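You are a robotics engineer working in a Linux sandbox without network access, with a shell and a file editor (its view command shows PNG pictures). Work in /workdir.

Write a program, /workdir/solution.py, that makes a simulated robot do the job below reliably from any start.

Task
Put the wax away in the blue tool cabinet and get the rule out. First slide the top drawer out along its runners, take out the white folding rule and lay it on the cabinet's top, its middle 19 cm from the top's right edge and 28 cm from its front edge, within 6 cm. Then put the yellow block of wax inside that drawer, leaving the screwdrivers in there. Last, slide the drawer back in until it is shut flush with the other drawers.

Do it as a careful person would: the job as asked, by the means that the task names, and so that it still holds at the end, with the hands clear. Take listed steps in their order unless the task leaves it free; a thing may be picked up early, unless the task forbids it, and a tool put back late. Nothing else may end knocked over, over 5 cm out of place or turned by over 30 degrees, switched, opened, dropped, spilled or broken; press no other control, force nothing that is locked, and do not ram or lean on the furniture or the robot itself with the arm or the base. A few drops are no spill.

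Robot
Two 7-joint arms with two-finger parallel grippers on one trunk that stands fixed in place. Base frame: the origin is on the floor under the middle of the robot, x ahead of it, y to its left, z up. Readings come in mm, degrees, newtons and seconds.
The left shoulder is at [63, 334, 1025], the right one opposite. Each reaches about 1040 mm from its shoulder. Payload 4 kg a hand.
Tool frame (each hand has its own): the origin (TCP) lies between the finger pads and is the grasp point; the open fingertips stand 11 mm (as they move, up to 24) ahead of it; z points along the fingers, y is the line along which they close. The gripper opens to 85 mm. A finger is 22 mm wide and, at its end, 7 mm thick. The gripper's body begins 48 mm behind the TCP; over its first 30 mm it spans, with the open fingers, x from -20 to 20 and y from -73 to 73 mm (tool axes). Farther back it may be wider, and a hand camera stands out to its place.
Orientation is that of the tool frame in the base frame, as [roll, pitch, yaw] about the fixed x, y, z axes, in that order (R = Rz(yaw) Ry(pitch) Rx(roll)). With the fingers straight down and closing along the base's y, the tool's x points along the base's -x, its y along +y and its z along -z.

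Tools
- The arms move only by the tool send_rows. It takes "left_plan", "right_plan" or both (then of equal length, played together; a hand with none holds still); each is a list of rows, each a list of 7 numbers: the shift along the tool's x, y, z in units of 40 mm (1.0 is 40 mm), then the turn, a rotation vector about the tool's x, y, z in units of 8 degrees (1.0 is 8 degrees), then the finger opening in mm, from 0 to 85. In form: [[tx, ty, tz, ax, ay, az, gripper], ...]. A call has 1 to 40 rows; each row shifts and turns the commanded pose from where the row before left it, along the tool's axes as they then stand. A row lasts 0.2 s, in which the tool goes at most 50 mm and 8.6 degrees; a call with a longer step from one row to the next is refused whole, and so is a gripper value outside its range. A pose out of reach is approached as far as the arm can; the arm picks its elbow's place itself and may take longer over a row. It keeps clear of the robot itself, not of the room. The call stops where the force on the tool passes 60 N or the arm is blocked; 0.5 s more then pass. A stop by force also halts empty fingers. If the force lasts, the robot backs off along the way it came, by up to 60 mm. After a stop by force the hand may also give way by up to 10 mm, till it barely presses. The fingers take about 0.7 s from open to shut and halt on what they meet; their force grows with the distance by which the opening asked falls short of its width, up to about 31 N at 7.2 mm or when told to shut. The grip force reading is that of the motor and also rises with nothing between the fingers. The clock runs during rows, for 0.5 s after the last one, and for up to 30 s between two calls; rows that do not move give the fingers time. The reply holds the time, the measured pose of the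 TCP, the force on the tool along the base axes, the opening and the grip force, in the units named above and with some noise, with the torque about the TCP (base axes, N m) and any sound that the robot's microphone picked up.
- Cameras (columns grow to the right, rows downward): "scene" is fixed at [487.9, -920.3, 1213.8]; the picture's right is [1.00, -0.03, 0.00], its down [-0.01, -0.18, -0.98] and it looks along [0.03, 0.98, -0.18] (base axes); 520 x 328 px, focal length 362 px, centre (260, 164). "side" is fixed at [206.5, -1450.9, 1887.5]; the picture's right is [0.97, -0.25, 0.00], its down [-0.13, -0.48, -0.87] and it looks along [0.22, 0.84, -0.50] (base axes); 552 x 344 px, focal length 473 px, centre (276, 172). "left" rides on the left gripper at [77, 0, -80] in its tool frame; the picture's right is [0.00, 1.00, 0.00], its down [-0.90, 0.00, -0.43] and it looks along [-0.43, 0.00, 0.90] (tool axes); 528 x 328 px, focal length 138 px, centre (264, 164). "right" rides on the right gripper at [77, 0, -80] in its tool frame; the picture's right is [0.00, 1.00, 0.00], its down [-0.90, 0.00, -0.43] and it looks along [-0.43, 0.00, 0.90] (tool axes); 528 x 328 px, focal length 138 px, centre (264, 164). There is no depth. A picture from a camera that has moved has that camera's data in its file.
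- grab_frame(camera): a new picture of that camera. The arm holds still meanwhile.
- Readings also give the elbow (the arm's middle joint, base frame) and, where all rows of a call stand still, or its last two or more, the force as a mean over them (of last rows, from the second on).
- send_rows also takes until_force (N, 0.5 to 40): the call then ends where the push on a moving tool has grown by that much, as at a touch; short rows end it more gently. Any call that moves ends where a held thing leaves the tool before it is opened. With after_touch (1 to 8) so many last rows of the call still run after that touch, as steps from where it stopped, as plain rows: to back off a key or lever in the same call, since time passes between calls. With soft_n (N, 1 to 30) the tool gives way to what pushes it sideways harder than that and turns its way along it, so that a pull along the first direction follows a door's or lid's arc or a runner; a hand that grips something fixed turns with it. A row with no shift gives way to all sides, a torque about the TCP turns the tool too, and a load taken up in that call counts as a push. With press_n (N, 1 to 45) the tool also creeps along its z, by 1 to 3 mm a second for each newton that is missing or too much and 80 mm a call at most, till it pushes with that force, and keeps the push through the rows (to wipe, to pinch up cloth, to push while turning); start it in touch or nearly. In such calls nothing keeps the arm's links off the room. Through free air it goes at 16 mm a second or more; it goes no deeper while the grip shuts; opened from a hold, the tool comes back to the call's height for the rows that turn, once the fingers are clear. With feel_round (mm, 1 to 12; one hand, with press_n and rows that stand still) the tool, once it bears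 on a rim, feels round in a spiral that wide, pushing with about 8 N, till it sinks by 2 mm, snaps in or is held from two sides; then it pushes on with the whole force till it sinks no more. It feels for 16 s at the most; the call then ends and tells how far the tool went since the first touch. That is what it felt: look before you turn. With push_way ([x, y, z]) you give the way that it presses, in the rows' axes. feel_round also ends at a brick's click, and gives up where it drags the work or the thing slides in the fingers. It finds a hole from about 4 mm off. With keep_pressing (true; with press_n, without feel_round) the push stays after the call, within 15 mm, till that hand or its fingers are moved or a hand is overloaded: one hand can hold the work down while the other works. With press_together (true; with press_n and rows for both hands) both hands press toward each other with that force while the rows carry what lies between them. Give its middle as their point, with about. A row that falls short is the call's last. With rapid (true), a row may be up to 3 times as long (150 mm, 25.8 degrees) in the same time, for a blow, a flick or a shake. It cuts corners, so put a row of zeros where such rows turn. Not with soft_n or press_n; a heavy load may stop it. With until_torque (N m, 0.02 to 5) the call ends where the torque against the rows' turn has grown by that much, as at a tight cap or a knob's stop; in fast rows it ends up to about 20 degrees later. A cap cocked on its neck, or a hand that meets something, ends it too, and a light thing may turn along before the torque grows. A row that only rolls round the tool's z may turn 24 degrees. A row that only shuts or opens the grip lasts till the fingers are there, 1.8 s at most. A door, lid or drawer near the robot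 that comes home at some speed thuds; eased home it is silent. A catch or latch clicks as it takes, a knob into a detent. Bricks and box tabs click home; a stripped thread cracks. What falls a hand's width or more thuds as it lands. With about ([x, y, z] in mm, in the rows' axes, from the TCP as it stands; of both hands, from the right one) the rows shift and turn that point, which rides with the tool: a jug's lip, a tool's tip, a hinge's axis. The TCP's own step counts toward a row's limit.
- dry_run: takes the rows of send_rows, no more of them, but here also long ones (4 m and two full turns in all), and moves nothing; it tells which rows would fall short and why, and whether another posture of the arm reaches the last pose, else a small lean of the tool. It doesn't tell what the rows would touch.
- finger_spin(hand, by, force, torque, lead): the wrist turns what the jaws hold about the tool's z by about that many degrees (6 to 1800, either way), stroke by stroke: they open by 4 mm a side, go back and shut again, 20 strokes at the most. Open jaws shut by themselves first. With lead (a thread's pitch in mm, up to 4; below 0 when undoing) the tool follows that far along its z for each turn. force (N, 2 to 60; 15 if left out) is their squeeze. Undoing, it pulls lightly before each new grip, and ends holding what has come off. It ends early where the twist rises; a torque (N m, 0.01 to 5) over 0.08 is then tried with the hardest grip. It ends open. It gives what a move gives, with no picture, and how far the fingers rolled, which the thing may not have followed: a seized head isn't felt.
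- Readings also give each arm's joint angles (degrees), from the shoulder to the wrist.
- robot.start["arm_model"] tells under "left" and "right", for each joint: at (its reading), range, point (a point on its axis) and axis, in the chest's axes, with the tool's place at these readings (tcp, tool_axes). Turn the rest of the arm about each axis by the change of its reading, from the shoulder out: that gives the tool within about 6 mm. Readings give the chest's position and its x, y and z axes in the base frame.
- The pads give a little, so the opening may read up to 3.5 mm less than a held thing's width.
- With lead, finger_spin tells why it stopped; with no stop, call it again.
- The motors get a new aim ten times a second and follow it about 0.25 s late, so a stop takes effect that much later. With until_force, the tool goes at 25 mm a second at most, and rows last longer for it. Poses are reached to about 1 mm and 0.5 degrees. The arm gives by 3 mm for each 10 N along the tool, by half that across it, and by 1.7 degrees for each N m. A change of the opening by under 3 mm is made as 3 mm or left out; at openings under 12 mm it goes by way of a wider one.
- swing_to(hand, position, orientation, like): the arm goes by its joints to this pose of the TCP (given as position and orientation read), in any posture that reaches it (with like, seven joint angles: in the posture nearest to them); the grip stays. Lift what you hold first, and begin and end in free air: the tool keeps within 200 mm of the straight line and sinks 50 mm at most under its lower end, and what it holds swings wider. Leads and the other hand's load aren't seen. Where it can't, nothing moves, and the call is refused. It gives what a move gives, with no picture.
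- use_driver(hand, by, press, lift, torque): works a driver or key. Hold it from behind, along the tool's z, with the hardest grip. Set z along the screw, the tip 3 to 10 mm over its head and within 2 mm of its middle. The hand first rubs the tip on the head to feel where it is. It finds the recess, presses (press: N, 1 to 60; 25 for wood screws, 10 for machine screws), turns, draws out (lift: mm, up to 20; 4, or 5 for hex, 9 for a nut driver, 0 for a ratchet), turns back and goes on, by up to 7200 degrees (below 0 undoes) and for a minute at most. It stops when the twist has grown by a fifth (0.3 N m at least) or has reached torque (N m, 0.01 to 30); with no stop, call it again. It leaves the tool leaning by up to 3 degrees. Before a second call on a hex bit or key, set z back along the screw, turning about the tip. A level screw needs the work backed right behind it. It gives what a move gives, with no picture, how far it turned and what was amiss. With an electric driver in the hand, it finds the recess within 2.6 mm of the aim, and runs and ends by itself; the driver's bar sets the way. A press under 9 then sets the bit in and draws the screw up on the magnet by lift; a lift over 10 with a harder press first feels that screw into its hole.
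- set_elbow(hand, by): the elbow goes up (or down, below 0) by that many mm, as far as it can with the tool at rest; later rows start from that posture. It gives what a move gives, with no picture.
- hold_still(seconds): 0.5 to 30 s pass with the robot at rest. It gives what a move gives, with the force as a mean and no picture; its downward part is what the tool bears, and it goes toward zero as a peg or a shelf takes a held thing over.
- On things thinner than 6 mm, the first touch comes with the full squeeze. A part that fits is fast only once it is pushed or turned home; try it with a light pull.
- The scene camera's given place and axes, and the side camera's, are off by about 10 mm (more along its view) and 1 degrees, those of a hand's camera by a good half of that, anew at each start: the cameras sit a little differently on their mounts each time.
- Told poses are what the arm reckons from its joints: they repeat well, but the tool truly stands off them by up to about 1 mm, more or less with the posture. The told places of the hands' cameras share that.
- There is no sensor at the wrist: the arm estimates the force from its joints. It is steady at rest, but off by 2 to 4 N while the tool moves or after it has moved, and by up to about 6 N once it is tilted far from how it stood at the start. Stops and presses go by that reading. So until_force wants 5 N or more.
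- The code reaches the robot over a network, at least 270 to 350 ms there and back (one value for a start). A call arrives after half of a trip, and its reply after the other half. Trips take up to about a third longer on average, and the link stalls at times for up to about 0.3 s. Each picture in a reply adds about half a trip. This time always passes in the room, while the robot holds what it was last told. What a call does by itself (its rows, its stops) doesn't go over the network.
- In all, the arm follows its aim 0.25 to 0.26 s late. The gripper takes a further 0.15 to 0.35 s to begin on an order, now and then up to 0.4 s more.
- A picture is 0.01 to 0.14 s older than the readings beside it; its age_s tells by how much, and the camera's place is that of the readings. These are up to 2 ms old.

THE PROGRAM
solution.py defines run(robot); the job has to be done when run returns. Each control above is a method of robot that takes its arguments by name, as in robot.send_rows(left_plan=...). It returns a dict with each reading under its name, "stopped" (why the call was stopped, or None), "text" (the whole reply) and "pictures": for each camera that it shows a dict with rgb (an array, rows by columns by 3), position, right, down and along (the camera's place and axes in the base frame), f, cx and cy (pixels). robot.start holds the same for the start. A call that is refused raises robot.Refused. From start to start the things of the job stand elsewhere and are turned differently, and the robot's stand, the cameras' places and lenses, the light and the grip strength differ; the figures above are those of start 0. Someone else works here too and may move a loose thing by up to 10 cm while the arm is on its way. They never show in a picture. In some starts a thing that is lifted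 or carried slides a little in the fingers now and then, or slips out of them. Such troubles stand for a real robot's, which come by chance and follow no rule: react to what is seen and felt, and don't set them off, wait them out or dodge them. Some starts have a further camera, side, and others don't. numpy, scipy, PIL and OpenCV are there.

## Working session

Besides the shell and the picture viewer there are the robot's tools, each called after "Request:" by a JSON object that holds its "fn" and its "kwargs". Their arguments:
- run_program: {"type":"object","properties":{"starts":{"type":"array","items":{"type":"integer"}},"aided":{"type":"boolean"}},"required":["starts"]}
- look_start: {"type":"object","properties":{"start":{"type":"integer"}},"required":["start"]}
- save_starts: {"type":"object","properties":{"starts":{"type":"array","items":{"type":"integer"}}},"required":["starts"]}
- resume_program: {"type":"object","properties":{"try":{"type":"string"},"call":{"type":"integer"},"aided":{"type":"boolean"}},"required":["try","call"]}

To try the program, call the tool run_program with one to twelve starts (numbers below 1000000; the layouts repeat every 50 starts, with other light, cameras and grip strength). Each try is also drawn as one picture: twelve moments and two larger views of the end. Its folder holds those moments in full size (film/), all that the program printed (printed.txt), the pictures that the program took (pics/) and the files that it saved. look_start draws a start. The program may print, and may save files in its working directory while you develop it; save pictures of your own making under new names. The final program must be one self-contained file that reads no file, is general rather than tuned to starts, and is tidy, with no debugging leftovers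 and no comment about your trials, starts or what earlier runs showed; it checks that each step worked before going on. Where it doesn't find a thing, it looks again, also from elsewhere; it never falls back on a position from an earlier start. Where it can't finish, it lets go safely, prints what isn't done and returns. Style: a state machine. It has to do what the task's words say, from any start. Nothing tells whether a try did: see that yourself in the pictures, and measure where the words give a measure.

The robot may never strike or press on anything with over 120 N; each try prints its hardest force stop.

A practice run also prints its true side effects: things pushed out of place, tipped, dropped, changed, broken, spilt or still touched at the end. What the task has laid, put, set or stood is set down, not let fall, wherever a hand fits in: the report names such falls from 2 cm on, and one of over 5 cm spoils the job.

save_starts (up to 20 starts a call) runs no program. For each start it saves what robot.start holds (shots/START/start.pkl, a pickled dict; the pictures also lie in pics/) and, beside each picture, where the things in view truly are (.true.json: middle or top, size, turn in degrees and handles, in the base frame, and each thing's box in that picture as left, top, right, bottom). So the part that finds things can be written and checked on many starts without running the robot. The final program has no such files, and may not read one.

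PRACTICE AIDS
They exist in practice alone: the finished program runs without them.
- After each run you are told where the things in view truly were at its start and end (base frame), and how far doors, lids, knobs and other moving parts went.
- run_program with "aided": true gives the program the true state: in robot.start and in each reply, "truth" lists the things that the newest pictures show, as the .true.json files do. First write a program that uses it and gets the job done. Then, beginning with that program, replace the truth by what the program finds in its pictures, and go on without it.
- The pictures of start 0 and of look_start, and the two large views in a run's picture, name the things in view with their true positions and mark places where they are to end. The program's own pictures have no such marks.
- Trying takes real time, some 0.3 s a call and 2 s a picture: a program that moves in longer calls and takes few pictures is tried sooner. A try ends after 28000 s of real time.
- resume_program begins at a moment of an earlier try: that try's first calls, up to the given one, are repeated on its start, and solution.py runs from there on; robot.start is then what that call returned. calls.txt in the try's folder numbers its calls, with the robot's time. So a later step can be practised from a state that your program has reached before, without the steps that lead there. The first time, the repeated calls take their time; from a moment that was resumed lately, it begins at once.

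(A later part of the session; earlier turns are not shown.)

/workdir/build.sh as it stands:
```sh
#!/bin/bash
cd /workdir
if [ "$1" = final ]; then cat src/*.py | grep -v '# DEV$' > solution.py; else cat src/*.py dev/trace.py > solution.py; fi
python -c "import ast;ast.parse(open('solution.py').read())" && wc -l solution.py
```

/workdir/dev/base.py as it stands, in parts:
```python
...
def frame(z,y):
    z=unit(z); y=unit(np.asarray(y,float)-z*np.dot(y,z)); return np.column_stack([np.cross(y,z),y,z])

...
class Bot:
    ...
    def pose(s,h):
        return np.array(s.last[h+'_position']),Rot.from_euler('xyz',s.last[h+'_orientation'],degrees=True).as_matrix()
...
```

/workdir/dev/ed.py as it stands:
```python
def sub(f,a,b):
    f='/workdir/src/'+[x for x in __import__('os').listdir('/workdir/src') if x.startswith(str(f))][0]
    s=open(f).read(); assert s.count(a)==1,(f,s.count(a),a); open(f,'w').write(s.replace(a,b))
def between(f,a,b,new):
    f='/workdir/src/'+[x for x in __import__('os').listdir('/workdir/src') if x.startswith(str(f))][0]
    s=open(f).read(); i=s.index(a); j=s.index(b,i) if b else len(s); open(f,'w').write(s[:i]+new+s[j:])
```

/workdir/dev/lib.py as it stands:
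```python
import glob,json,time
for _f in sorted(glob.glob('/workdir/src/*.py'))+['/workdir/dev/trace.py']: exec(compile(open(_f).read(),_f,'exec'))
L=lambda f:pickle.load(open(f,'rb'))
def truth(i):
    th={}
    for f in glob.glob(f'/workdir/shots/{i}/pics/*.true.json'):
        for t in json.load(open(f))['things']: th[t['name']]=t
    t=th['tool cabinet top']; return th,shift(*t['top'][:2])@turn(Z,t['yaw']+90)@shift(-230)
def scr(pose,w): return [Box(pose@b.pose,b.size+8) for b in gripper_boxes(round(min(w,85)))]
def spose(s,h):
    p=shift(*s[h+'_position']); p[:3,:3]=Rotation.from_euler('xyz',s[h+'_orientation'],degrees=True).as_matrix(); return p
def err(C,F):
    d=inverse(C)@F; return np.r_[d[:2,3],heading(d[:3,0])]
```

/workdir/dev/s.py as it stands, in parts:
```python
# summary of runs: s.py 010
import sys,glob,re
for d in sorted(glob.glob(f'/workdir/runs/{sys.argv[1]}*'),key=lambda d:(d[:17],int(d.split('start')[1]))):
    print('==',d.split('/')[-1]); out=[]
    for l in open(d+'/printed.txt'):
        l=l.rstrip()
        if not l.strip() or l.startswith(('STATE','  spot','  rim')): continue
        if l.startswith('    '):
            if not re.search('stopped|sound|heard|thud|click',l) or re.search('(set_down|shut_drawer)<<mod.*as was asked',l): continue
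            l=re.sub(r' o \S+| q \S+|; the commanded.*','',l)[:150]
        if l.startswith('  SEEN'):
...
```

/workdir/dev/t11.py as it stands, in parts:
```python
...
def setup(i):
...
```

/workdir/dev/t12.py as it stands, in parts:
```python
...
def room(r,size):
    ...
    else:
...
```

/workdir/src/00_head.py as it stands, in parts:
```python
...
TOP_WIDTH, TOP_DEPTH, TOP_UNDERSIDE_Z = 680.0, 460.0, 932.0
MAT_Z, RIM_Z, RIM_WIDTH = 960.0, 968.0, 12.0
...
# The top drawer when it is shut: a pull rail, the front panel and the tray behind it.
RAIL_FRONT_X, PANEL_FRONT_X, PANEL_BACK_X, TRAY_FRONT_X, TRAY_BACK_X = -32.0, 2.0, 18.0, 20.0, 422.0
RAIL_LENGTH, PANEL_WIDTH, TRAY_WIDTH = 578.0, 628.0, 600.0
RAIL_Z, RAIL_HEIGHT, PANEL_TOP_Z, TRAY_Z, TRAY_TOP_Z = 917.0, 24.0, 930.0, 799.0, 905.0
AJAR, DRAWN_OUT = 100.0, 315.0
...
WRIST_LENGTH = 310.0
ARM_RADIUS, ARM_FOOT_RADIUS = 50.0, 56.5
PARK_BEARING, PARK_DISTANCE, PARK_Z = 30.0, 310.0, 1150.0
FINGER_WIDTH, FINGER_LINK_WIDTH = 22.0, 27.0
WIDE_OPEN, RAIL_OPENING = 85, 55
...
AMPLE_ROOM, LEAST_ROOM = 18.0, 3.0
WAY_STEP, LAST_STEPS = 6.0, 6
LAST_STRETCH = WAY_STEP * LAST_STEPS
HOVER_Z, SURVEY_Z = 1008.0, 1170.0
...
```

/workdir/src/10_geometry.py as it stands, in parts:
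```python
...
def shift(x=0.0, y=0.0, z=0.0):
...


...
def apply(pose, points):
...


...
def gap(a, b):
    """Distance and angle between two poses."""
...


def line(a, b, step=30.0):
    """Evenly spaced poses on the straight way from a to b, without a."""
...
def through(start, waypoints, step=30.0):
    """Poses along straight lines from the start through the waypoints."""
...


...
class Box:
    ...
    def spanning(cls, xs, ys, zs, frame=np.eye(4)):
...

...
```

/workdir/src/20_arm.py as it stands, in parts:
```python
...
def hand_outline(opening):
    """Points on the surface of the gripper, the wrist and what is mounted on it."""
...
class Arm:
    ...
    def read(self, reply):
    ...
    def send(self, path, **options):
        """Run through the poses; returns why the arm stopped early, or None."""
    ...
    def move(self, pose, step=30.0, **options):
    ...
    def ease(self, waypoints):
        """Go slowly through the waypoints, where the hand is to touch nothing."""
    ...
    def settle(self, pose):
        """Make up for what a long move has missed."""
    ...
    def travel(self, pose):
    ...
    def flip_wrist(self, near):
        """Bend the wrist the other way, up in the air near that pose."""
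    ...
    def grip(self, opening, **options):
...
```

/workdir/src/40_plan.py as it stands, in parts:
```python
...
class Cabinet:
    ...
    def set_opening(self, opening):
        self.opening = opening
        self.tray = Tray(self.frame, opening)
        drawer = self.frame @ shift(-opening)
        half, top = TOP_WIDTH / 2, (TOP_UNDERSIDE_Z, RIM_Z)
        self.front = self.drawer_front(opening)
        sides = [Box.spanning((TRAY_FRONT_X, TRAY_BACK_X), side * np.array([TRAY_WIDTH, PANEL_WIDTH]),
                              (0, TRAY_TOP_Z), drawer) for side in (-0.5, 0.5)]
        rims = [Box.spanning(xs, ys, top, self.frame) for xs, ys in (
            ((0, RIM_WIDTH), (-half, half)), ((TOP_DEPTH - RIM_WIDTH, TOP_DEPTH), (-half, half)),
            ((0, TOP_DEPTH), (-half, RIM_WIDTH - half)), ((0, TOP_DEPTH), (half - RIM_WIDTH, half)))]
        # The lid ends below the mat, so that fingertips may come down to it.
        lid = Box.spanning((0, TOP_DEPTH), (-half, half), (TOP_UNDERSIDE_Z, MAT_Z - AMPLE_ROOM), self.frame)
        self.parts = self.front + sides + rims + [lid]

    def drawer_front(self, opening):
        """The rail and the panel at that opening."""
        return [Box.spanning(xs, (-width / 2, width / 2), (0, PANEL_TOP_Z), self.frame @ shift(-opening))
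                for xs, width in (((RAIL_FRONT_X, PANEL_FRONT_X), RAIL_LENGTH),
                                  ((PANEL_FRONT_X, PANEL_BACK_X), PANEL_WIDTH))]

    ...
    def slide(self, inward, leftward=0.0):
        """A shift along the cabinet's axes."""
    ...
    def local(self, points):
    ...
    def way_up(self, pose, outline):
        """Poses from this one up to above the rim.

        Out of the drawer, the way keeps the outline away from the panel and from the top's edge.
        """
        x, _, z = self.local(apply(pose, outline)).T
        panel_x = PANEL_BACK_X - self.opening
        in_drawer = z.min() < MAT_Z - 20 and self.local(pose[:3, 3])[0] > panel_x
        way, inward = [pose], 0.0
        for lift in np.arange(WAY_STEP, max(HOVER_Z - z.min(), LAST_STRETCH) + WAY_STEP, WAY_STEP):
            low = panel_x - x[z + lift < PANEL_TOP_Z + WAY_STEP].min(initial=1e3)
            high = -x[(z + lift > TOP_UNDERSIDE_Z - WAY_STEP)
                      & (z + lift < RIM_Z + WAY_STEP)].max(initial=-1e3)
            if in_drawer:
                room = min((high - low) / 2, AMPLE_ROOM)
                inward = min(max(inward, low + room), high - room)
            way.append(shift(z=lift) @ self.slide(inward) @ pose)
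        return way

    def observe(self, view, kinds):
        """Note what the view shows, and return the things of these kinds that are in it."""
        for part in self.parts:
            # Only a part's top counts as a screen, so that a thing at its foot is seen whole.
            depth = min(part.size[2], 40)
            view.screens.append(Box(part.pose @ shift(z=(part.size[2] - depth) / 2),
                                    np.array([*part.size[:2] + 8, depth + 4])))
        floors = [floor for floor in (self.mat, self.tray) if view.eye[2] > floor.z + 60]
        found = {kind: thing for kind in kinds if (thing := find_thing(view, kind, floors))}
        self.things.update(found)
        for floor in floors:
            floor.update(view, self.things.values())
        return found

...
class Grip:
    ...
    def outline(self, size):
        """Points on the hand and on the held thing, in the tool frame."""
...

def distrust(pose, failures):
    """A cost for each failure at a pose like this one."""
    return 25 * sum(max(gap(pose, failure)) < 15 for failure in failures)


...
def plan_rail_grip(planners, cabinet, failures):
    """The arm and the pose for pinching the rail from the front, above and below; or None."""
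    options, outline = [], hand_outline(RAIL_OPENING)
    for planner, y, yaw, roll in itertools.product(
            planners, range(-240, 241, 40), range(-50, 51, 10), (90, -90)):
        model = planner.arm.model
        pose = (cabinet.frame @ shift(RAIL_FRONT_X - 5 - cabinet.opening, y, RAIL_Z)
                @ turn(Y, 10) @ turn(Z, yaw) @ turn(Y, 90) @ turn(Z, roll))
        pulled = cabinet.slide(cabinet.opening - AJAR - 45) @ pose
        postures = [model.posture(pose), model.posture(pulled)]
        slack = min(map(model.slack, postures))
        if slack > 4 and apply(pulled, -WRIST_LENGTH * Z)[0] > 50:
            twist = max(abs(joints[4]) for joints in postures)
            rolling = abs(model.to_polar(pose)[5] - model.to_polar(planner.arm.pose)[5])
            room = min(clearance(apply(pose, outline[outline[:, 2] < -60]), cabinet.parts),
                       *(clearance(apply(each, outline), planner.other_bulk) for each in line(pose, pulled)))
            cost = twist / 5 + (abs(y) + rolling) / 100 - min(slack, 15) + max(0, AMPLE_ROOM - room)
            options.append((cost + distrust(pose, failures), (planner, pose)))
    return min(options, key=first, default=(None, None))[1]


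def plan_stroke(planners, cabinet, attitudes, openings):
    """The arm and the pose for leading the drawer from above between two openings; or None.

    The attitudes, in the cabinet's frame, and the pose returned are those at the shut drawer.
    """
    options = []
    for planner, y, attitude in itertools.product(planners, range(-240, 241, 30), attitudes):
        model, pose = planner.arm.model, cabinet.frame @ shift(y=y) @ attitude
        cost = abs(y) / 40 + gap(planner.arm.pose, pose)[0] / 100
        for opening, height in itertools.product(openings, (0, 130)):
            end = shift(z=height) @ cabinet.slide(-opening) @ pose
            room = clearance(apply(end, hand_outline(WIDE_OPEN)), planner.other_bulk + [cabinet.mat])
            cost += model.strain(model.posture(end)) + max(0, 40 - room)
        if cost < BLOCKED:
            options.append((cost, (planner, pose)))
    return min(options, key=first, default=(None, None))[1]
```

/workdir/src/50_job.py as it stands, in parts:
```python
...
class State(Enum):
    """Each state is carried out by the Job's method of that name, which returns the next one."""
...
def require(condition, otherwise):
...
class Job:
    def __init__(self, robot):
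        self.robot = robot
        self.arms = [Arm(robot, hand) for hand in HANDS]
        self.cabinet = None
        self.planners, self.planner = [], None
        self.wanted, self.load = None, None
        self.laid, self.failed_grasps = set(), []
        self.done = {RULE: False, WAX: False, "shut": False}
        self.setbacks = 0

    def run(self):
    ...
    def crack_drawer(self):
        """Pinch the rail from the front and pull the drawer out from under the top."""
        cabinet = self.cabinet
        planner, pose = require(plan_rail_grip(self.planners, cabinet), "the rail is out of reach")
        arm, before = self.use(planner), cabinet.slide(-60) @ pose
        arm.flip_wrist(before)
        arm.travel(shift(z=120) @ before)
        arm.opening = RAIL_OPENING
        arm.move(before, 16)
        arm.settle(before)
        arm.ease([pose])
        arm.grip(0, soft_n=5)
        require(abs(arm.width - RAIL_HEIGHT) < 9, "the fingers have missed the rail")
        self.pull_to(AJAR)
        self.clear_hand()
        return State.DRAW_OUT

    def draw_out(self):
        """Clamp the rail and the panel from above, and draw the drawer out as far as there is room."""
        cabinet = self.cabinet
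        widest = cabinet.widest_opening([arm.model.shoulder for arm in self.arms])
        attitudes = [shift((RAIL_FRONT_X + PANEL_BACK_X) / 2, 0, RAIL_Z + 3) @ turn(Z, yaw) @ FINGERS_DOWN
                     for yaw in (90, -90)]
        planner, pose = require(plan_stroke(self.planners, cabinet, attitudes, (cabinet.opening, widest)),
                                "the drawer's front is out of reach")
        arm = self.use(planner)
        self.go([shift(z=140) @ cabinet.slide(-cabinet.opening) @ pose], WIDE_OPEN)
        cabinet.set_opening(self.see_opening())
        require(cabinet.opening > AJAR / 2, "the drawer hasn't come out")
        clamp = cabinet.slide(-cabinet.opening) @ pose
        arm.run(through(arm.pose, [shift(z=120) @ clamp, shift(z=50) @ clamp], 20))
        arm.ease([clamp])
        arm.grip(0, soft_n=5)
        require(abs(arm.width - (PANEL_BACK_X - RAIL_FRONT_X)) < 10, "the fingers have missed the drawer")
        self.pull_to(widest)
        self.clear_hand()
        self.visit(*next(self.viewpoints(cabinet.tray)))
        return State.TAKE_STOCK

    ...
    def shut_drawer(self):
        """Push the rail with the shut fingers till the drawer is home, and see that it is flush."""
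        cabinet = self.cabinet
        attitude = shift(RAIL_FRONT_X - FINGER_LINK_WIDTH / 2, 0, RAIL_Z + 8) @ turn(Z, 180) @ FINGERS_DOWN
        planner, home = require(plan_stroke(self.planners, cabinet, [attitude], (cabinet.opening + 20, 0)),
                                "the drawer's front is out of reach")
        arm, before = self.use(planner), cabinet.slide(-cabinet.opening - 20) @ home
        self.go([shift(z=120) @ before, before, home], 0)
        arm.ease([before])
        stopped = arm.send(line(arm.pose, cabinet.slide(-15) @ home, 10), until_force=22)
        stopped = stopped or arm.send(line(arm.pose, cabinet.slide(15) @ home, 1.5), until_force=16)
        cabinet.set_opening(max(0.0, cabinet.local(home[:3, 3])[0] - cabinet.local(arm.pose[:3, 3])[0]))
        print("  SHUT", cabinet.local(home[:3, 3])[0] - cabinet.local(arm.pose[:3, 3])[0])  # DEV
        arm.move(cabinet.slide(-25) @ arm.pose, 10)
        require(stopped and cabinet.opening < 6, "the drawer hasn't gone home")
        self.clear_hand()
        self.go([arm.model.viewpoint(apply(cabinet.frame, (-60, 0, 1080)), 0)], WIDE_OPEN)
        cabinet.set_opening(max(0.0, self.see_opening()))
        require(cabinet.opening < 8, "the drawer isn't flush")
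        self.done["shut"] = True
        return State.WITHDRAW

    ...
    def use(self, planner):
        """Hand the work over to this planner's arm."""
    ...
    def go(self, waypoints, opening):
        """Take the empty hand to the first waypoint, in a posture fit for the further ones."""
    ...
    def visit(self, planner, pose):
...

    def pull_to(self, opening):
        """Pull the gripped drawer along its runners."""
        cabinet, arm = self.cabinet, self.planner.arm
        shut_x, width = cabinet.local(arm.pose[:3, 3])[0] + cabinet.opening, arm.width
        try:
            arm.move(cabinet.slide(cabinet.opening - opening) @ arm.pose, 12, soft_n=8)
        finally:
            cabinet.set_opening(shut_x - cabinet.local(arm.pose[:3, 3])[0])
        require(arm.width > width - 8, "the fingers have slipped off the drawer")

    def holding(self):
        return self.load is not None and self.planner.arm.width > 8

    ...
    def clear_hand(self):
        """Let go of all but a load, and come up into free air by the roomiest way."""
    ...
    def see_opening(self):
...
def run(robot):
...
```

```bash
cd /workdir && python - <<'E'
exec(open('dev/ed.py').read())
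sub('00','ARM_RADIUS, ARM_FOOT_RADIUS = 50.0, 56.5','ARM_RADIUS, ARM_FOOT_RADIUS = 52.0, 59.5')
sub('00','= -32.0, 2.0, 18.0','= -35.0, 2.0, 18.0')
sub(40,'''    def drawer_front(''','''    def follow_hand(self, pose, shut_pose):
        """Take the opening from a hand that leads the drawer."""
        self.set_opening(max(0.0, (shut_pose - pose)[:3, 3] @ self.frame[:3, 0]))

    def drawer_front(''')
sub(40,'''        pose = (cabinet.frame @ shift(RAIL_FRONT_X - 5 - cabinet.opening, y, RAIL_Z)''','''        pose = (cabinet.frame @ shift(RAIL_FRONT_X - 2, y, RAIL_Z)''')
sub(40,'cabinet.slide(cabinet.opening - AJAR - 45)','cabinet.slide(-AJAR - 45)')
sub(40,'outline[outline[:, 2] < -60]), cabinet.parts)','outline[outline[:, 2] < -60]), cabinet.drawer_front(0))')
sub(40,'''for pinching the rail from the front, above and below; or None."""''','''for pinching the shut drawer's rail from the front; or None."""''')
between(50,'''        planner, pose = require(plan_rail_grip(''','''        self.clear_hand()
        return State.DRAW_OUT''','''        planner, shut_pose = require(plan_rail_grip(self.planners, cabinet, self.failed_grasps),
                                     "the rail is out of reach")
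        self.failed_grasps.append(shut_pose)
        pinch = cabinet.slide(-cabinet.opening) @ shut_pose
        arm, before = self.use(planner), cabinet.slide(-60) @ pinch
        arm.flip_wrist(before)
        arm.travel(shift(z=120) @ before)
        arm.opening = RAIL_OPENING
        arm.move(before, 16)
        arm.settle(before)
        arm.ease([pinch])
        arm.grip(0, soft_n=5)
        require(abs(arm.width - RAIL_HEIGHT) < 9, "the fingers have missed the rail")
        self.pull_to(AJAR, shut_pose)
''')
between(50,'''        planner, pose = require(plan_stroke(self.planners, cabinet, attitudes''','''        self.clear_hand()
        self.visit(''','''        planner, shut_pose = require(
            plan_stroke(self.planners, cabinet, attitudes, (cabinet.opening, widest), self.failed_grasps),
            "the drawer's front is out of reach")
        self.failed_grasps.append(shut_pose)
        arm = self.use(planner)
        self.go([shift(z=140) @ cabinet.slide(-cabinet.opening) @ shut_pose], WIDE_OPEN)
        cabinet.set_opening(self.see_opening())
        require(cabinet.opening > AJAR / 2, "the drawer hasn't come out")
        clamp = cabinet.slide(-cabinet.opening) @ shut_pose
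        arm.run(through(arm.pose, [shift(z=120) @ clamp, shift(z=50) @ clamp], 20))
        arm.ease([clamp])
        arm.grip(0, soft_n=5)
        require(abs(arm.width - (PANEL_BACK_X - RAIL_FRONT_X)) < 10, "the fingers have missed the drawer")
        self.pull_to(widest, shut_pose)
''')
between(50,'''    def pull_to(''','''    def holding''','''    def pull_to(self, opening, shut_pose):
        """Pull the gripped drawer along its runners, then creep up to the opening or to a touch."""
        cabinet, arm = self.cabinet, self.planner.arm
        width = arm.width
        try:
            arm.move(cabinet.slide(cabinet.opening - opening + 8) @ arm.pose, 12, soft_n=8)
            cabinet.follow_hand(arm.pose, shut_pose)
            arm.send(line(arm.pose, cabinet.slide(cabinet.opening - opening) @ arm.pose, 1.5), until_force=12)
        finally:
            cabinet.follow_hand(arm.pose, shut_pose)
        print("  PULLED", opening, cabinet.opening)  # DEV
        require(arm.width > width - 8, "the fingers have slipped off the drawer")

''')
sub(50,'RAIL_FRONT_X - FINGER_LINK_WIDTH / 2','RAIL_FRONT_X - FINGER_WIDTH / 2')
sub(50,'''        planner, home = require(plan_stroke(self.planners, cabinet, [attitude], (cabinet.opening + 20, 0)),
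                                "the drawer's front is out of reach")
''','''        planner, home = require(
            plan_stroke(self.planners, cabinet, [attitude], (cabinet.opening + 20, 0), self.failed_grasps),
            "the drawer's front is out of reach")
        self.failed_grasps.append(home)
''')
sub(50,'''        cabinet.set_opening(max(0.0, cabinet.local(home[:3, 3])[0] - cabinet.local(arm.pose[:3, 3])[0]))
''','''        cabinet.follow_hand(arm.pose, home)
''')
sub(40,'def plan_stroke(planners, cabinet, attitudes, openings):','def plan_stroke(planners, cabinet, attitudes, openings, failures):')
sub(40,'cost = abs(y) / 40 + gap(planner.arm.pose, pose)[0] / 100','cost = abs(y) / 40 + gap(planner.arm.pose, pose)[0] / 100 + distrust(pose, failures)')
E
sed -i 's/failed_grasps/tried/g' src/50_job.py; sed -i 's/failures/tried/g; s/for failure in/for other in/; s/gap(pose, failure)/gap(pose, other)/; s/A cost for each failure at a pose like this one/A cost for each pose like this one that has been tried before/' src/40_plan.py; ./build.sh
```

```text
1503 solution.py
```

Request:
{"fn": "run_program", "kwargs": {"starts": [4,54,104], "aided": true}}

```text
start 4: the program ran to its end; ended at 370 s after 95 calls; force stops 0; side effects: none; picture: runs/014_start4/film.png
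truly, at the start (base frame, mm): top tool cabinet drawer middle [537.0, -324.0, 841.0], slid to 0.0 (shut 0.0, open 375.0); tool cabinet top top [614.0, -402.0, 960.0], turned -135.0 degrees; beeswax block middle [497.0, -313.0, 971.0], turned 124.0 degrees; safety goggles middle [761.0, -228.0, 997.0], turned -120.0 degrees
truly, at the end (base frame, mm): top tool cabinet drawer middle [537.0, -324.0, 841.0], slid to -0.0 (shut 0.0, open 375.0); folding rule middle [544.0, -544.0, 977.0], turned 180.0 degrees; tool cabinet top top [614.0, -402.0, 960.0], turned -135.0 degrees; beeswax block middle [510.0, -310.0, 810.0], turned 75.0 degrees
truly, parts that move: top tool cabinet drawer slides from 0 (shut) to 375 (open) mm: 0 at the start, 0 to 161.4 on the way, -0 at the end; second tool cabinet drawer slides from 0 (shut) to 375 (open) mm: 0 at the start, 0 to 0 on the way, 0 at the end; third tool cabinet drawer slides from 0 (shut) to 375 (open) mm: 0 at the start, 0 to 0 on the way, 0 at the end

start 54: the program ran to its end; ended at 360 s after 93 calls; force stops 0; side effects: none; picture: runs/014_start54/film.png
truly, at the start (base frame, mm): top tool cabinet drawer middle [537.0, -324.0, 841.0], slid to 0.0 (shut 0.0, open 375.0); tool cabinet top top [614.0, -402.0, 960.0], turned -135.0 degrees; beeswax block middle [497.0, -313.0, 971.0], turned 124.0 degrees; glue bottle middle [267.0, -904.0, 987.0], turned -135.0 degrees
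truly, at the end (base frame, mm): top tool cabinet drawer middle [537.0, -324.0, 841.0], slid to -0.0 (shut 0.0, open 375.0); folding rule middle [545.0, -545.0, 977.0], turned -180.0 degrees; tool cabinet top top [614.0, -402.0, 960.0], turned -135.0 degrees; beeswax block middle [507.0, -313.0, 810.0], turned 75.0 degrees
truly, parts that move: top tool cabinet drawer slides from 0 (shut) to 375 (open) mm: 0 at the start, 0 to 162.6 on the way, -0 at the end; second tool cabinet drawer slides from 0 (shut) to 375 (open) mm: 0 at the start, 0 to 0 on the way, 0 at the end; third tool cabinet drawer slides from 0 (shut) to 375 (open) mm: 0 at the start, 0 to 0 on the way, 0 at the end

start 104: the program ran to its end; ended at 366 s after 95 calls; force stops 0; side effects: none; picture: runs/014_start104/film.png
truly, at the start (base frame, mm): top tool cabinet drawer middle [537.0, -324.0, 841.0], slid to 0.0 (shut 0.0, open 375.0); tool cabinet top top [614.0, -402.0, 960.0], turned -135.0 degrees; beeswax block middle [497.0, -313.0, 971.0], turned 124.0 degrees; safety goggles middle [761.0, -228.0, 997.0], turned -120.0 degrees
truly, at the end (base frame, mm): top tool cabinet drawer middle [537.0, -324.0, 841.0], slid to -0.0 (shut 0.0, open 375.0); folding rule middle [544.0, -543.0, 977.0], turned -180.0 degrees; tool cabinet top top [614.0, -402.0, 960.0], turned -135.0 degrees; beeswax block middle [508.0, -311.0, 810.0], turned 75.0 degrees
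truly, parts that move: top tool cabinet drawer slides from 0 (shut) to 375 (open) mm: 0 at the start, 0 to 160.6 on the way, -0 at the end; second tool cabinet drawer slides from 0 (shut) to 375 (open) mm: 0 at the start, 0 to 0 on the way, 0 at the end; third tool cabinet drawer slides from 0 (shut) to 375 (open) mm: 0 at the start, 0 to 0 on the way, 0 at the end
```

```bash
cd /workdir && python dev/s.py 014 | uniq -c; cp -r src /workdir/src_ok_014
```

```text
      1 == 014_start4
      1  FRAME [ 613.4 -402.6] -45.19 true ([614.0, -402.0, 960.0], -45.0)
      1  PULLED 100.0 98.99333573164685
      1  OPENING 98.0 98.99333573164685
      1  PULLED 160.0 160.0611391155412
      1  PLAN r c125/g30 o37 r362 l(-10,-6) roll30 aside-29
      1  172.7 r ease<pick_up 393,-217,850 F 0,-1,5 w 37.7 stopped in row 6 (right hand): the force on the tool changed by as much as was asked
      1 PICK_UP: stopped in row 6 (right hand): the force on the tool changed by as much as was asked; the commanded pose now lies on the row's line, as far along as the tool got
      1  PLAN r c123/g56 o37 r379 l(-19,-9) roll26 aside-11
      1  PLAN r c0/g56 o37 r550 l(-0,-0) roll23 aside0
      1  PLAN r c1/g1 o76 r437 l(8,6) roll125 aside0
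      1  PLAN r c81/g1 o52 r359 l(8,-6) roll53 aside-17
      1  SHUT 0.0885571168667525
      1  OPENING 0.0 0.08855711686671548
      1 The job is done.
      1 == 014_start54
      1  FRAME [ 612.3 -402.9] -44.91 true ([614.0, -402.0, 960.0], -45.0)
      1  PULLED 100.0 98.91138931452491
      1  OPENING 97.0 98.91138931452491
      1  PULLED 160.0 160.40432047755195
      1  PLAN r c123/g30 o37 r360 l(-10,-6) roll30 aside-27
      1  169.4 r ease<pick_up 395,-217,850 F -1,0,2 w 36.8 stopped in row 6 (right hand): the force on the tool changed by as much as was asked
      1 PICK_UP: stopped in row 6 (right hand): the force on the tool changed by as much as was asked; the commanded pose now lies on the row's line, as far along as the tool got
      1  PLAN r c122/g56 o37 r380 l(-19,-10) roll28 aside-14
      1  PLAN r c0/g56 o37 r550 l(-0,-0) roll23 aside0
      1  PLAN r c1/g1 o76 r436 l(8,6) roll125 aside0
      1  PLAN r c78/g1 o52 r356 l(8,-6) roll54 aside-16
      1  SHUT -0.9106982832453809
      1  OPENING -2.0 0.0
      1 The job is done.
      1 == 014_start104
      1  FRAME [ 612.1 -400.7] -44.96 true ([614.0, -402.0, 960.0], -45.0)
      1  PULLED 100.0 98.61747298821035
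      1  OPENING 97.0 98.61747298821035
      1  PULLED 159.0 158.80873056671334
      1  PLAN r c142/g30 o37 r362 l(-10,-6) roll30 aside-29
      1  170.9 r ease<pick_up 392,-216,850 F -2,1,5 w 37.2 stopped in row 6 (right hand): the force on the tool changed by as much as was asked
      1 PICK_UP: stopped in row 6 (right hand): the force on the tool changed by as much as was asked; the commanded pose now lies on the row's line, as far along as the tool got
      1  PLAN r c133/g56 o37 r380 l(-19,-9) roll27 aside-15
      1  PLAN r c0/g56 o37 r549 l(-0,-0) roll23 aside0
      1  PLAN r c1/g1 o76 r434 l(8,6) roll125 aside0
      1  PLAN r c94/g1 o52 r358 l(8,-6) roll53 aside-17
      1  SHUT -2.22266249099539
      1  OPENING 0.0 0.0
      1 The job is done.
```

View /workdir/runs/014_start54/film.png

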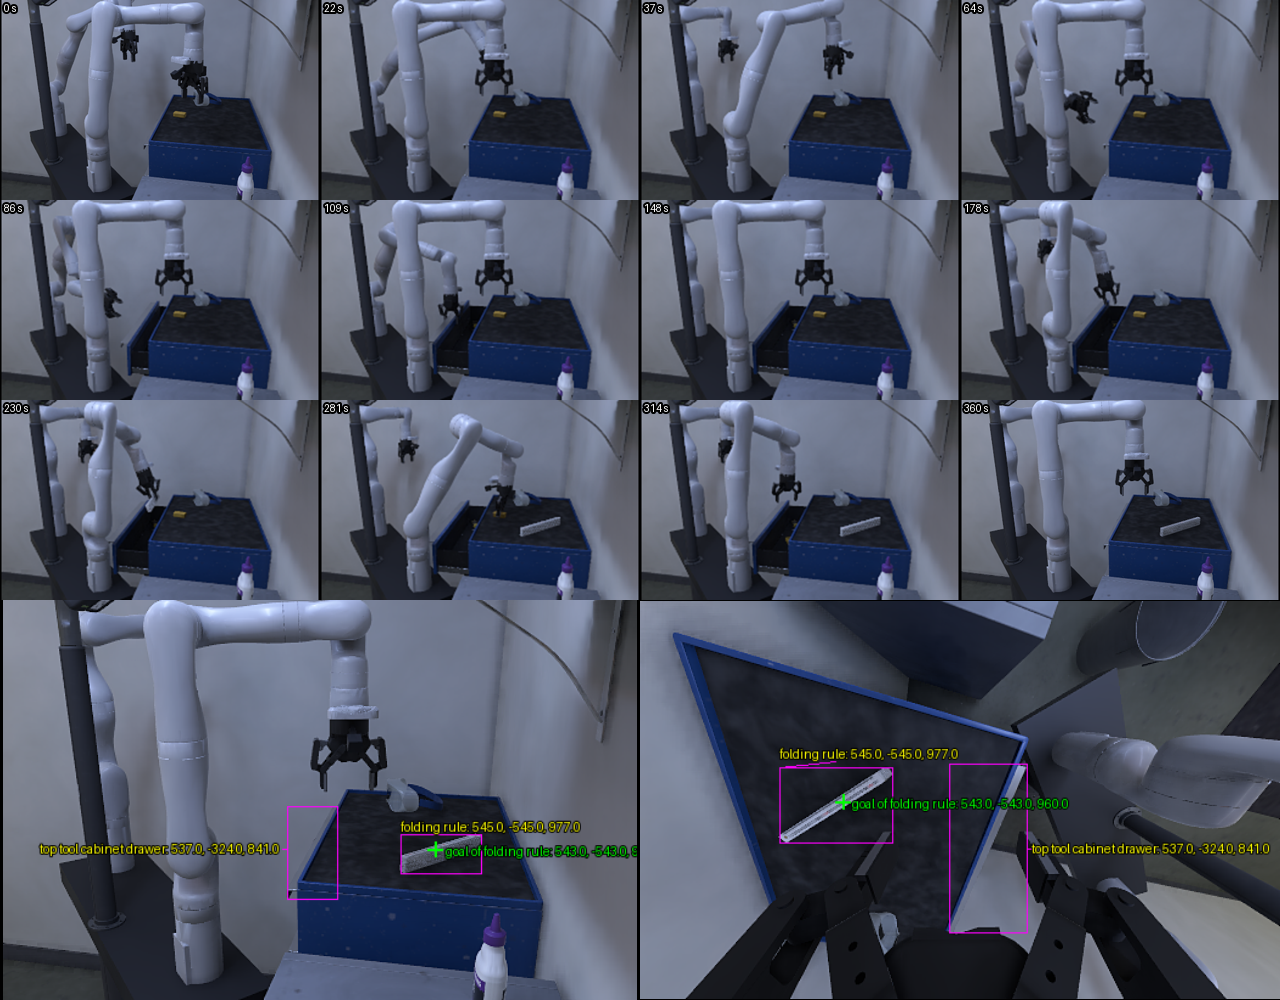

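```bash
cd /workdir && grep -h -B3 -A3 'stopped in row 6' runs/014_start*/printed.txt | cut -c1-140 | grep '^   '; python - <<'E'
__name__='x'; exec(open('dev/t11.py').read())
import re
th,C,cab,pl=setup(4)
for s,o in ((4,161.4),(54,162.6),(104,160.6)):
    l=[l for l in open(f'runs/014_start{s}/printed.txt') if 'stopped in row 6' in l][0].split()
    p=shift(*map(float,l[3].split(','))); p[:3,:3]=Rotation.from_euler('xyz',list(map(float,l[5].split(','))),degrees=True).as_matrix()
    O=hand_outline(37); P=cab.local(apply(p,O))
    for zmax in (900,903,906,910,915,930):
        m=P[:,2]<zmax; k=np.argmin(np.where(m,P[:,0],1e3)); print(s,zmax,(P[k]+(o,0,0)).round(1),O[k].round())
    m=(P[:,2]>930)&(P[:,2]<970); k=np.argmax(np.where(m,P[:,0],-1e3)); print('top',P[k],O[k])
E
```

```text
    158.0 r grip<pick_up 387,-207,1046 o 168,0,46 F 0,0,2 w 37.2 q 11,4,-22,104,14,70,10
    166.4 r ease<pick_up 393,-218,866 o 168,0,45 F 0,0,2 w 37.2 q 16,21,-16,123,30,38,-10
    170.9 r ease<pick_up 392,-216,850 o 168,0,46 F -2,1,5 w 37.2 q 17,23,-15,125,32,34,-12 stopped in row 6 (right hand): the force on the t
    179.3 r ease<clear_hand 384,-209,1035 o 168,0,46 F 0,-1,0 w 37.2 q 11,5,-21,106,14,68,9
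    159.9 r grip<pick_up 388,-211,1047 o 168,0,46 F -1,-1,1 w 37.7 q 18,4,-13,104,13,70,11
    168.3 r ease<pick_up 395,-218,866 o 168,0,46 F 1,-2,1 w 37.7 q 21,20,-9,123,25,36,-3
    172.7 r ease<pick_up 393,-217,850 o 167,0,46 F 0,-1,5 w 37.7 q 24,22,-7,126,29,32,-8 stopped in row 6 (right hand): the force on the too
    181.2 r ease<clear_hand 388,-212,1035 o 168,0,46 F -1,-1,-1 w 37.7 q 18,4,-13,106,14,67,11
    156.9 r grip<pick_up 387,-210,1047 o 168,0,46 F -2,1,-1 w 36.8 q 8,4,-24,104,14,70,10
    165.2 r ease<pick_up 394,-218,866 o 168,0,46 F 0,0,-1 w 36.8 q 14,21,-18,124,31,38,-10
    169.4 r ease<pick_up 395,-217,850 o 167,0,46 F -1,0,2 w 36.8 q 16,23,-16,125,34,34,-13 stopped in row 6 (right hand): the force on the t
    177.7 r ease<clear_hand 388,-211,1037 o 168,0,46 F 0,1,-1 w 36.8 q 9,5,-23,105,15,68,9
4 900 [ 30.3 -13.2 892.4] [ 14. -62. -58.]
4 903 [ 23.2 -13.4 902.3] [ 14. -67. -69.]
4 906 [ 21.4 -13.4 905.7] [ 14. -68. -73.]
4 910 [ 21.4 -13.4 905.7] [ 14. -68. -73.]
4 915 [ 21.4 -13.4 905.7] [ 14. -68. -73.]
4 930 [ 21.4 -13.4 905.7] [ 14. -68. -73.]
top [ -6.9 -38.1 936.3] [-13.5  68.1 -72.9]
54 900 [ 32.9 -11.8 892.4] [ 14. -62. -58.]
54 903 [ 25.8 -12.  902.3] [ 14. -67. -69.]
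54 906 [ 24.  -12.  905.7] [ 14. -68. -73.]
54 910 [ 24.  -12.  905.7] [ 14. -68. -73.]
54 915 [ 24.  -12.  905.7] [ 14. -68. -73.]
54 930 [ 24.  -12.  905.7] [ 14. -68. -73.]
top [ -5.5 -36.7 936.3] [-13.5  68.1 -72.9]
104 900 [ 28.8 -13.2 893.7] [ 14. -62. -58.]
104 903 [ 25.2 -13.3 901.5] [ 14. -64. -66.]
104 906 [ 21.9 -13.4 903.7] [ 14. -67. -69.]
104 910 [ 20.1 -13.4 907.1] [ 14. -68. -73.]
104 915 [ 20.1 -13.4 907.1] [ 14. -68. -73.]
104 930 [ 20.1 -13.4 907.1] [ 14. -68. -73.]
top [ -6.8 -38.1 935.4] [-13.5  68.1 -72.9]
```

```bash
cd /workdir && sed -n '/STATE SET_DOWN/,$p' runs/014_start104/printed.txt | cut -c1-140 | sed -n 22,50p;  python - <<'E'
exec(open('dev/ed.py').read())
sub('00','''RAIL_FRONT_X, PANEL_FRONT_X, PANEL_BACK_X, TRAY_FRONT_X, TRAY_BACK_X = -35.0, 2.0, 18.0, 20.0, 422.0''','''RAIL_FRONT_X, PANEL_FRONT_X, PANEL_BACK_X, TRAY_FRONT_X, TRAY_BACK_X = -35.0, 2.0, 18.0, 28.0, 414.0''')
sub('00','578.0, 628.0, 600.0','578.0, 628.0, 584.0')
sub(40,'''        sides = [Box.spanning((TRAY_FRONT_X, TRAY_BACK_X), side * np.array([TRAY_WIDTH, PANEL_WIDTH]),
                              (0, TRAY_TOP_Z), drawer) for side in (-0.5, 0.5)]
''','''        walls = [Box.spanning((PANEL_BACK_X, x), np.array(ys) / 2, (0, TRAY_TOP_Z), drawer) for x, ys in (
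            (TRAY_FRONT_X, (-TRAY_WIDTH, TRAY_WIDTH)),
            (TRAY_BACK_X, (-PANEL_WIDTH, -TRAY_WIDTH)), (TRAY_BACK_X, (TRAY_WIDTH, PANEL_WIDTH)))]
''')
sub(40,'self.parts = self.front + sides + rims + [lid]','self.parts = self.drawer_front(opening) + walls + rims + [lid]')
sub(40,'''        self.front = self.drawer_front(opening)
''','')
between(40,'''        panel_x = PANEL_BACK_X''','''    def observe''','''        in_drawer = z.min() < MAT_Z - 20 and self.local(pose[:3, 3])[0] > PANEL_BACK_X - self.opening
        way, inward = [pose], 0.0
        for lift in np.arange(WAY_STEP, max(HOVER_Z - z.min(), LAST_STRETCH) + WAY_STEP, WAY_STEP):
            low = max(face - self.opening - x[z + lift < top + WAY_STEP].min(initial=1e3)
                      for face, top in ((PANEL_BACK_X, PANEL_TOP_Z), (TRAY_FRONT_X, TRAY_TOP_Z)))
            high = -x[(z + lift > TOP_UNDERSIDE_Z - WAY_STEP)
                      & (z + lift < RIM_Z + WAY_STEP)].max(initial=-1e3)
            if in_drawer:
                room = min((high - low) / 2, AMPLE_ROOM)
                inward = min(max(inward, low + room), high - room)
            way.append(shift(z=lift) @ self.slide(inward) @ pose)
        return way

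''')
E
grep -n '\.front\b' src/*.py; ./build.sh; python dev/t12.py 129,-26,91 w 120,-100,80 140,-100,95 129,-100,110 140,-100,0 130,-100,45
```

```text
  PLAN r c94/g1 o52 r358 l(8,-6) roll53 aside-17
    291.1 r set_down 380,-187,1038 o -180,-10,75 F -1,-2,-2 w 32.0 q -17,5,-35,105,-6,66,59
    299.2 r ease<set_down 386,-190,864 o 180,-10,75 F -1,-1,1 w 32.0 q -8,22,-30,124,6,31,50
    303.3 r set_down<<module> 393,-199,828 o 180,-10,75 F -1,0,1 w 32.0 q -6,28,-27,126,9,24,50 stopped in row 16 (right hand): the force on
    305.2 r grip<set_down 393,-199,828 o 180,-10,75 F -1,-1,1 w 51.6 q -6,28,-27,126,9,24,50
    314.9 r ease<set_down 380,-187,1038 o -180,-10,75 F -2,-1,-1 w 51.6 q -17,5,-36,105,-6,66,59
    316.8 r grip<set_down 380,-187,1038 o -180,-10,75 F -2,-1,-1 w 85.2 q -17,5,-36,105,-6,66,59
STATE TAKE_STOCK
  SEEN #17 wax [-69. -11. 810.] yaw 75 m0.95  err [-2. -0.  0.] -0 clutter 447 159
    322.7 r go<visit 520,-408,1142 o 180,0,-10 F -1,0,0 w 85.2 q -17,22,-13,62,5,96,-4
    323.8 r move<settle 520,-408,1140 o -180,0,-10 F -1,1,0 w 85.2 q -17,22,-13,62,5,96,-4
  SEEN #18 rule [ 278. -150.  977.] yaw 0 m0.96  err [-4.  2.  0.] 0 clutter 367 159
STATE SHUT_DRAWER
    331.2 r go<shut_drawer 290,-79,1045 o -180,0,135 F -2,-1,-1 w 0.0 q 2,10,-53,100,9,74,78
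    336.9 r ease<shut_drawer 290,-79,925 o -180,0,135 F -1,1,1 w 0.0 q 9,20,-48,115,18,53,68
    344.5 r shut_drawer<<module> 406,-194,925 o 180,0,135 F -4,4,2 w 0.0 q -14,24,-47,110,21,55,92
    349.2 r shut_drawer<<module> 418,-207,926 o -180,0,135 F -2,1,-1 w 0.0 q -16,25,-47,108,22,56,95 heard: click stopped in row 19 (right h
  SHUT -2.22266249099539
    350.8 r move<shut_drawer 401,-190,926 o 180,0,135 F 1,-1,2 w 0.0 q -13,24,-47,110,21,55,91
    356.0 r ease<clear_hand 400,-190,1034 o 180,0,135 F -1,-1,1 w 0.0 q -18,15,-51,97,13,73,99
    360.2 r go<shut_drawer 407,-196,1081 o -180,0,22 F -1,-1,-1 w 85.2 q -4,11,-30,90,5,81,-5
  OPENING 0.0 0.0
STATE WITHDRAW
    365.7 r park<withdraw 327,-485,1150 o -180,0,-121 F 0,0,0 w 85.2 q -28,-1,2,88,0,92,-90
The job is done.
                                                                                                                                            
1503 solution.py
161.0
129,-26,91 NONE -> NONE 10.3s None None
w r c3/g3 o76 r434 l(-26,-15) roll-59 aside0 -> r c172/g3 o52 r216 l(-18,31) roll172 aside-16 25.1s (np.float64(29.9), [18, 30, 42, 49, 56], [78, 78, 78, 78, 78]) (np.float64(4.7), [5, 7, 7, 7, 8, 8, 10, 15, 17, 22, 26, 30, 34, 40, 49, 53, 59, 67], [-67, -77, -80, -80, -80, -81, -80, -83, -83, -83, -83, -83, -83, -83, -83, -83, -83, -83])
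120,-100,80 NONE -> NONE 8.6s None None
140,-100,95 r c254/g116 o37 r344 l(-28,-8) roll34 aside-31 -> r c2/g116 o37 r549 l(-9,4) roll64 aside0 9.0s (np.float64(4.9), [5, 5, 4, 4, 7, 8, 14, 18, 18, 14, 19, 18, 18, 18, 19, 26, 36, 47], [-31, -33, -34, -35, -40, -40, -48, -51, -51, -52, -62, -62, -62, -62, -62, -62, -62, -62]) (np.float64(40.9), [18, 30, 42, 54, 66], [280, 280, 280, 280, 280])
129,-100,110 r c138/g70 o37 r337 l(-16,28) roll52 aside-36 -> r c5/g70 o37 r537 l(-29,6) roll78 aside0 10.5s (np.float64(8.1), [8, 12, 10, 6, 7, 9, 12, 12, 15, 15, 18, 18, 19, 22, 24, 27, 33, 42, 52], [-49, -55, -59, -71, -74, -77, -79, -83, -82, -82, -85, -85, -85, -85, -85, -85, -85, -85, -85]) (np.float64(27.2), [18, 30, 42, 54, 66], [266, 266, 266, 266, 266])
140,-100,0 NONE -> NONE 5.9s None None
130,-100,45 NONE -> NONE 6.2s None None
```

```bash
cd /workdir && for s in 4 54 104; do sed -n '/STATE RECOVER/,/STATE SET_DOWN/p' runs/014_start$s/printed.txt | cut -c1-130 | tail -9; done; python - <<'E'
__name__='x'; exec(open('dev/t11.py').read())
TRAY_FRONT_X=18.
th,C,cab,pl=setup(4)
for s,o,oe in ((4,161.4,160.06),(54,162.6,160.4),(104,160.6,158.8)):
    l=[l for l in open(f'runs/014_start{s}/printed.txt') if 'grip<pick_up' in l][2].split()
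    p=shift(*map(float,l[3].split(','))); p[:3,:3]=Rotation.from_euler('xyz',list(map(float,l[5].split(','))),degrees=True).as_matrix()
    cab.set_opening(oe); O=hand_outline(37); out=[]
    for q in cab.way_up(p,O)[:14]:
        P=cab.local(apply(q,O)); out.append((round(q[2,3]),round(P[P[:,2]<905,0].min()+o),round(P[(P[:,2]>932)&(P[:,2]<968),0].max())))
    print(s,out)
E
```

```text
    204.6 r go<pick_up 412,-199,1050 o 159,0,46 F -1,-1,-1 w 85.1 q 24,7,-15,103,24,70,-1
  SEEN #12 rule [-39. -26. 816.] yaw 46 m0.91  err [-4.  1.  0.] -1 wax [ 85. -23. 971.] yaw 123 m0.90  err [-2. -3.  0.] -1 clutt
    209.0 r grip<pick_up 412,-199,1050 o 159,0,46 F -1,0,0 w 37.4 q 24,7,-15,103,24,70,-1
    217.4 r ease<pick_up 418,-209,869 o 159,0,46 F 0,2,0 w 37.4 q 28,23,-10,122,40,40,-23
  SEEN #13 rule [-38. -27. 816.] yaw 46 m0.77  err [-3. -1.  0.] -1 clutter 364 154
    221.9 r ease<pick_up 420,-209,835 o 159,0,46 F 0,-2,2 w 37.4 q 31,28,-6,124,47,34,-31
    223.7 r grip<pick_up 421,-210,836 o 159,0,46 F 0,-2,6 w 17.0 q 30,27,-6,124,47,34,-30
    233.2 r ease<pick_up 411,-202,1050 o 159,0,46 F 0,-2,-1 w 17.0 q 23,6,-15,103,24,69,0
STATE SET_DOWN
    202.4 r go<pick_up 411,-199,1050 o 159,0,46 F 1,0,-2 w 84.8 q 15,8,-25,102,25,70,-2
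  SEEN #12 rule [-39. -22. 816.] yaw 45 m0.91  err [-4.  2.  0.] -1 wax [ 85. -19. 971.] yaw 124 m0.94  err [-1. -1.  0.] 0 clutte
    206.5 r grip<pick_up 411,-199,1050 o 159,0,46 F 1,0,-1 w 37.2 q 15,8,-25,102,25,70,-2
    214.8 r ease<pick_up 418,-207,870 o 159,0,45 F -2,0,-2 w 37.2 q 22,24,-18,122,45,42,-29
  SEEN #13 rule [-38. -23. 816.] yaw 46 m0.81  err [-3.  1.  0.] -0 clutter 420 164
    218.9 r ease<pick_up 421,-210,834 o 159,0,46 F -1,0,-2 w 37.2 q 24,28,-15,124,51,37,-34
    220.7 r grip<pick_up 421,-210,834 o 159,0,46 F 0,1,0 w 16.8 q 24,28,-15,123,51,37,-34
    230.2 r ease<pick_up 413,-200,1050 o 159,0,46 F -1,1,-4 w 16.8 q 16,8,-24,102,25,71,-2
STATE SET_DOWN
    201.1 r go<pick_up 410,-198,1050 o 159,0,45 F -2,-1,2 w 85.2 q 17,8,-23,102,25,71,-3
  SEEN #12 rule [-36. -25. 816.] yaw 45 m0.92  err [-5.  1.  0.] -1 wax [ 86. -22. 971.] yaw 124 m0.92  err [-2. -2.  0.] -0 clutt
    205.7 r grip<pick_up 410,-198,1050 o 159,0,45 F -2,-1,2 w 37.2 q 17,8,-23,102,25,71,-3
    214.1 r ease<pick_up 417,-207,870 o 159,0,46 F -1,1,3 w 37.2 q 23,24,-17,122,44,42,-28
  SEEN #13 rule [-35. -25. 816.] yaw 46 m0.77  err [-5. -0.  0.] 0 clutter 447 189
    218.4 r ease<pick_up 420,-210,834 o 159,0,46 F -2,1,0 w 37.2 q 24,28,-14,124,50,36,-33
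    220.3 r grip<pick_up 421,-210,836 o 159,0,46 F -2,0,3 w 16.8 q 24,28,-14,124,50,36,-33
    229.9 r ease<pick_up 410,-200,1049 o 159,0,46 F -2,0,-1 w 16.8 q 17,7,-22,103,25,70,-2
STATE SET_DOWN
4 [(836, 29, -10), (842, 26, -7), (848, 26, -7), (854, 26, -7), (860, 27, -7), (866, 32, -7), (872, 37, -7), (878, 43, -7), (884, 48, -7), (890, 58, -7), (896, 55, -10), (902, 78, -12), (908, 81, -15), (914, 83, -18)]
54 [(834, 30, -40), (840, 27, -7), (846, 27, -7), (852, 27, -7), (858, 28, -7), (864, 30, -7), (870, 38, -7), (876, 41, -7), (882, 49, -7), (888, 51, -7), (894, 58, -8), (900, 57, -12), (906, 84, -14), (912, 82, -18)]
104 [(836, 28, -10), (842, 26, -7), (848, 26, -6), (854, 26, -6), (860, 26, -6), (866, 32, -6), (872, 37, -6), (878, 43, -6), (884, 48, -6), (890, 58, -6), (896, 55, -9), (902, 78, -12), (908, 81, -15), (914, 83, -17)]
```

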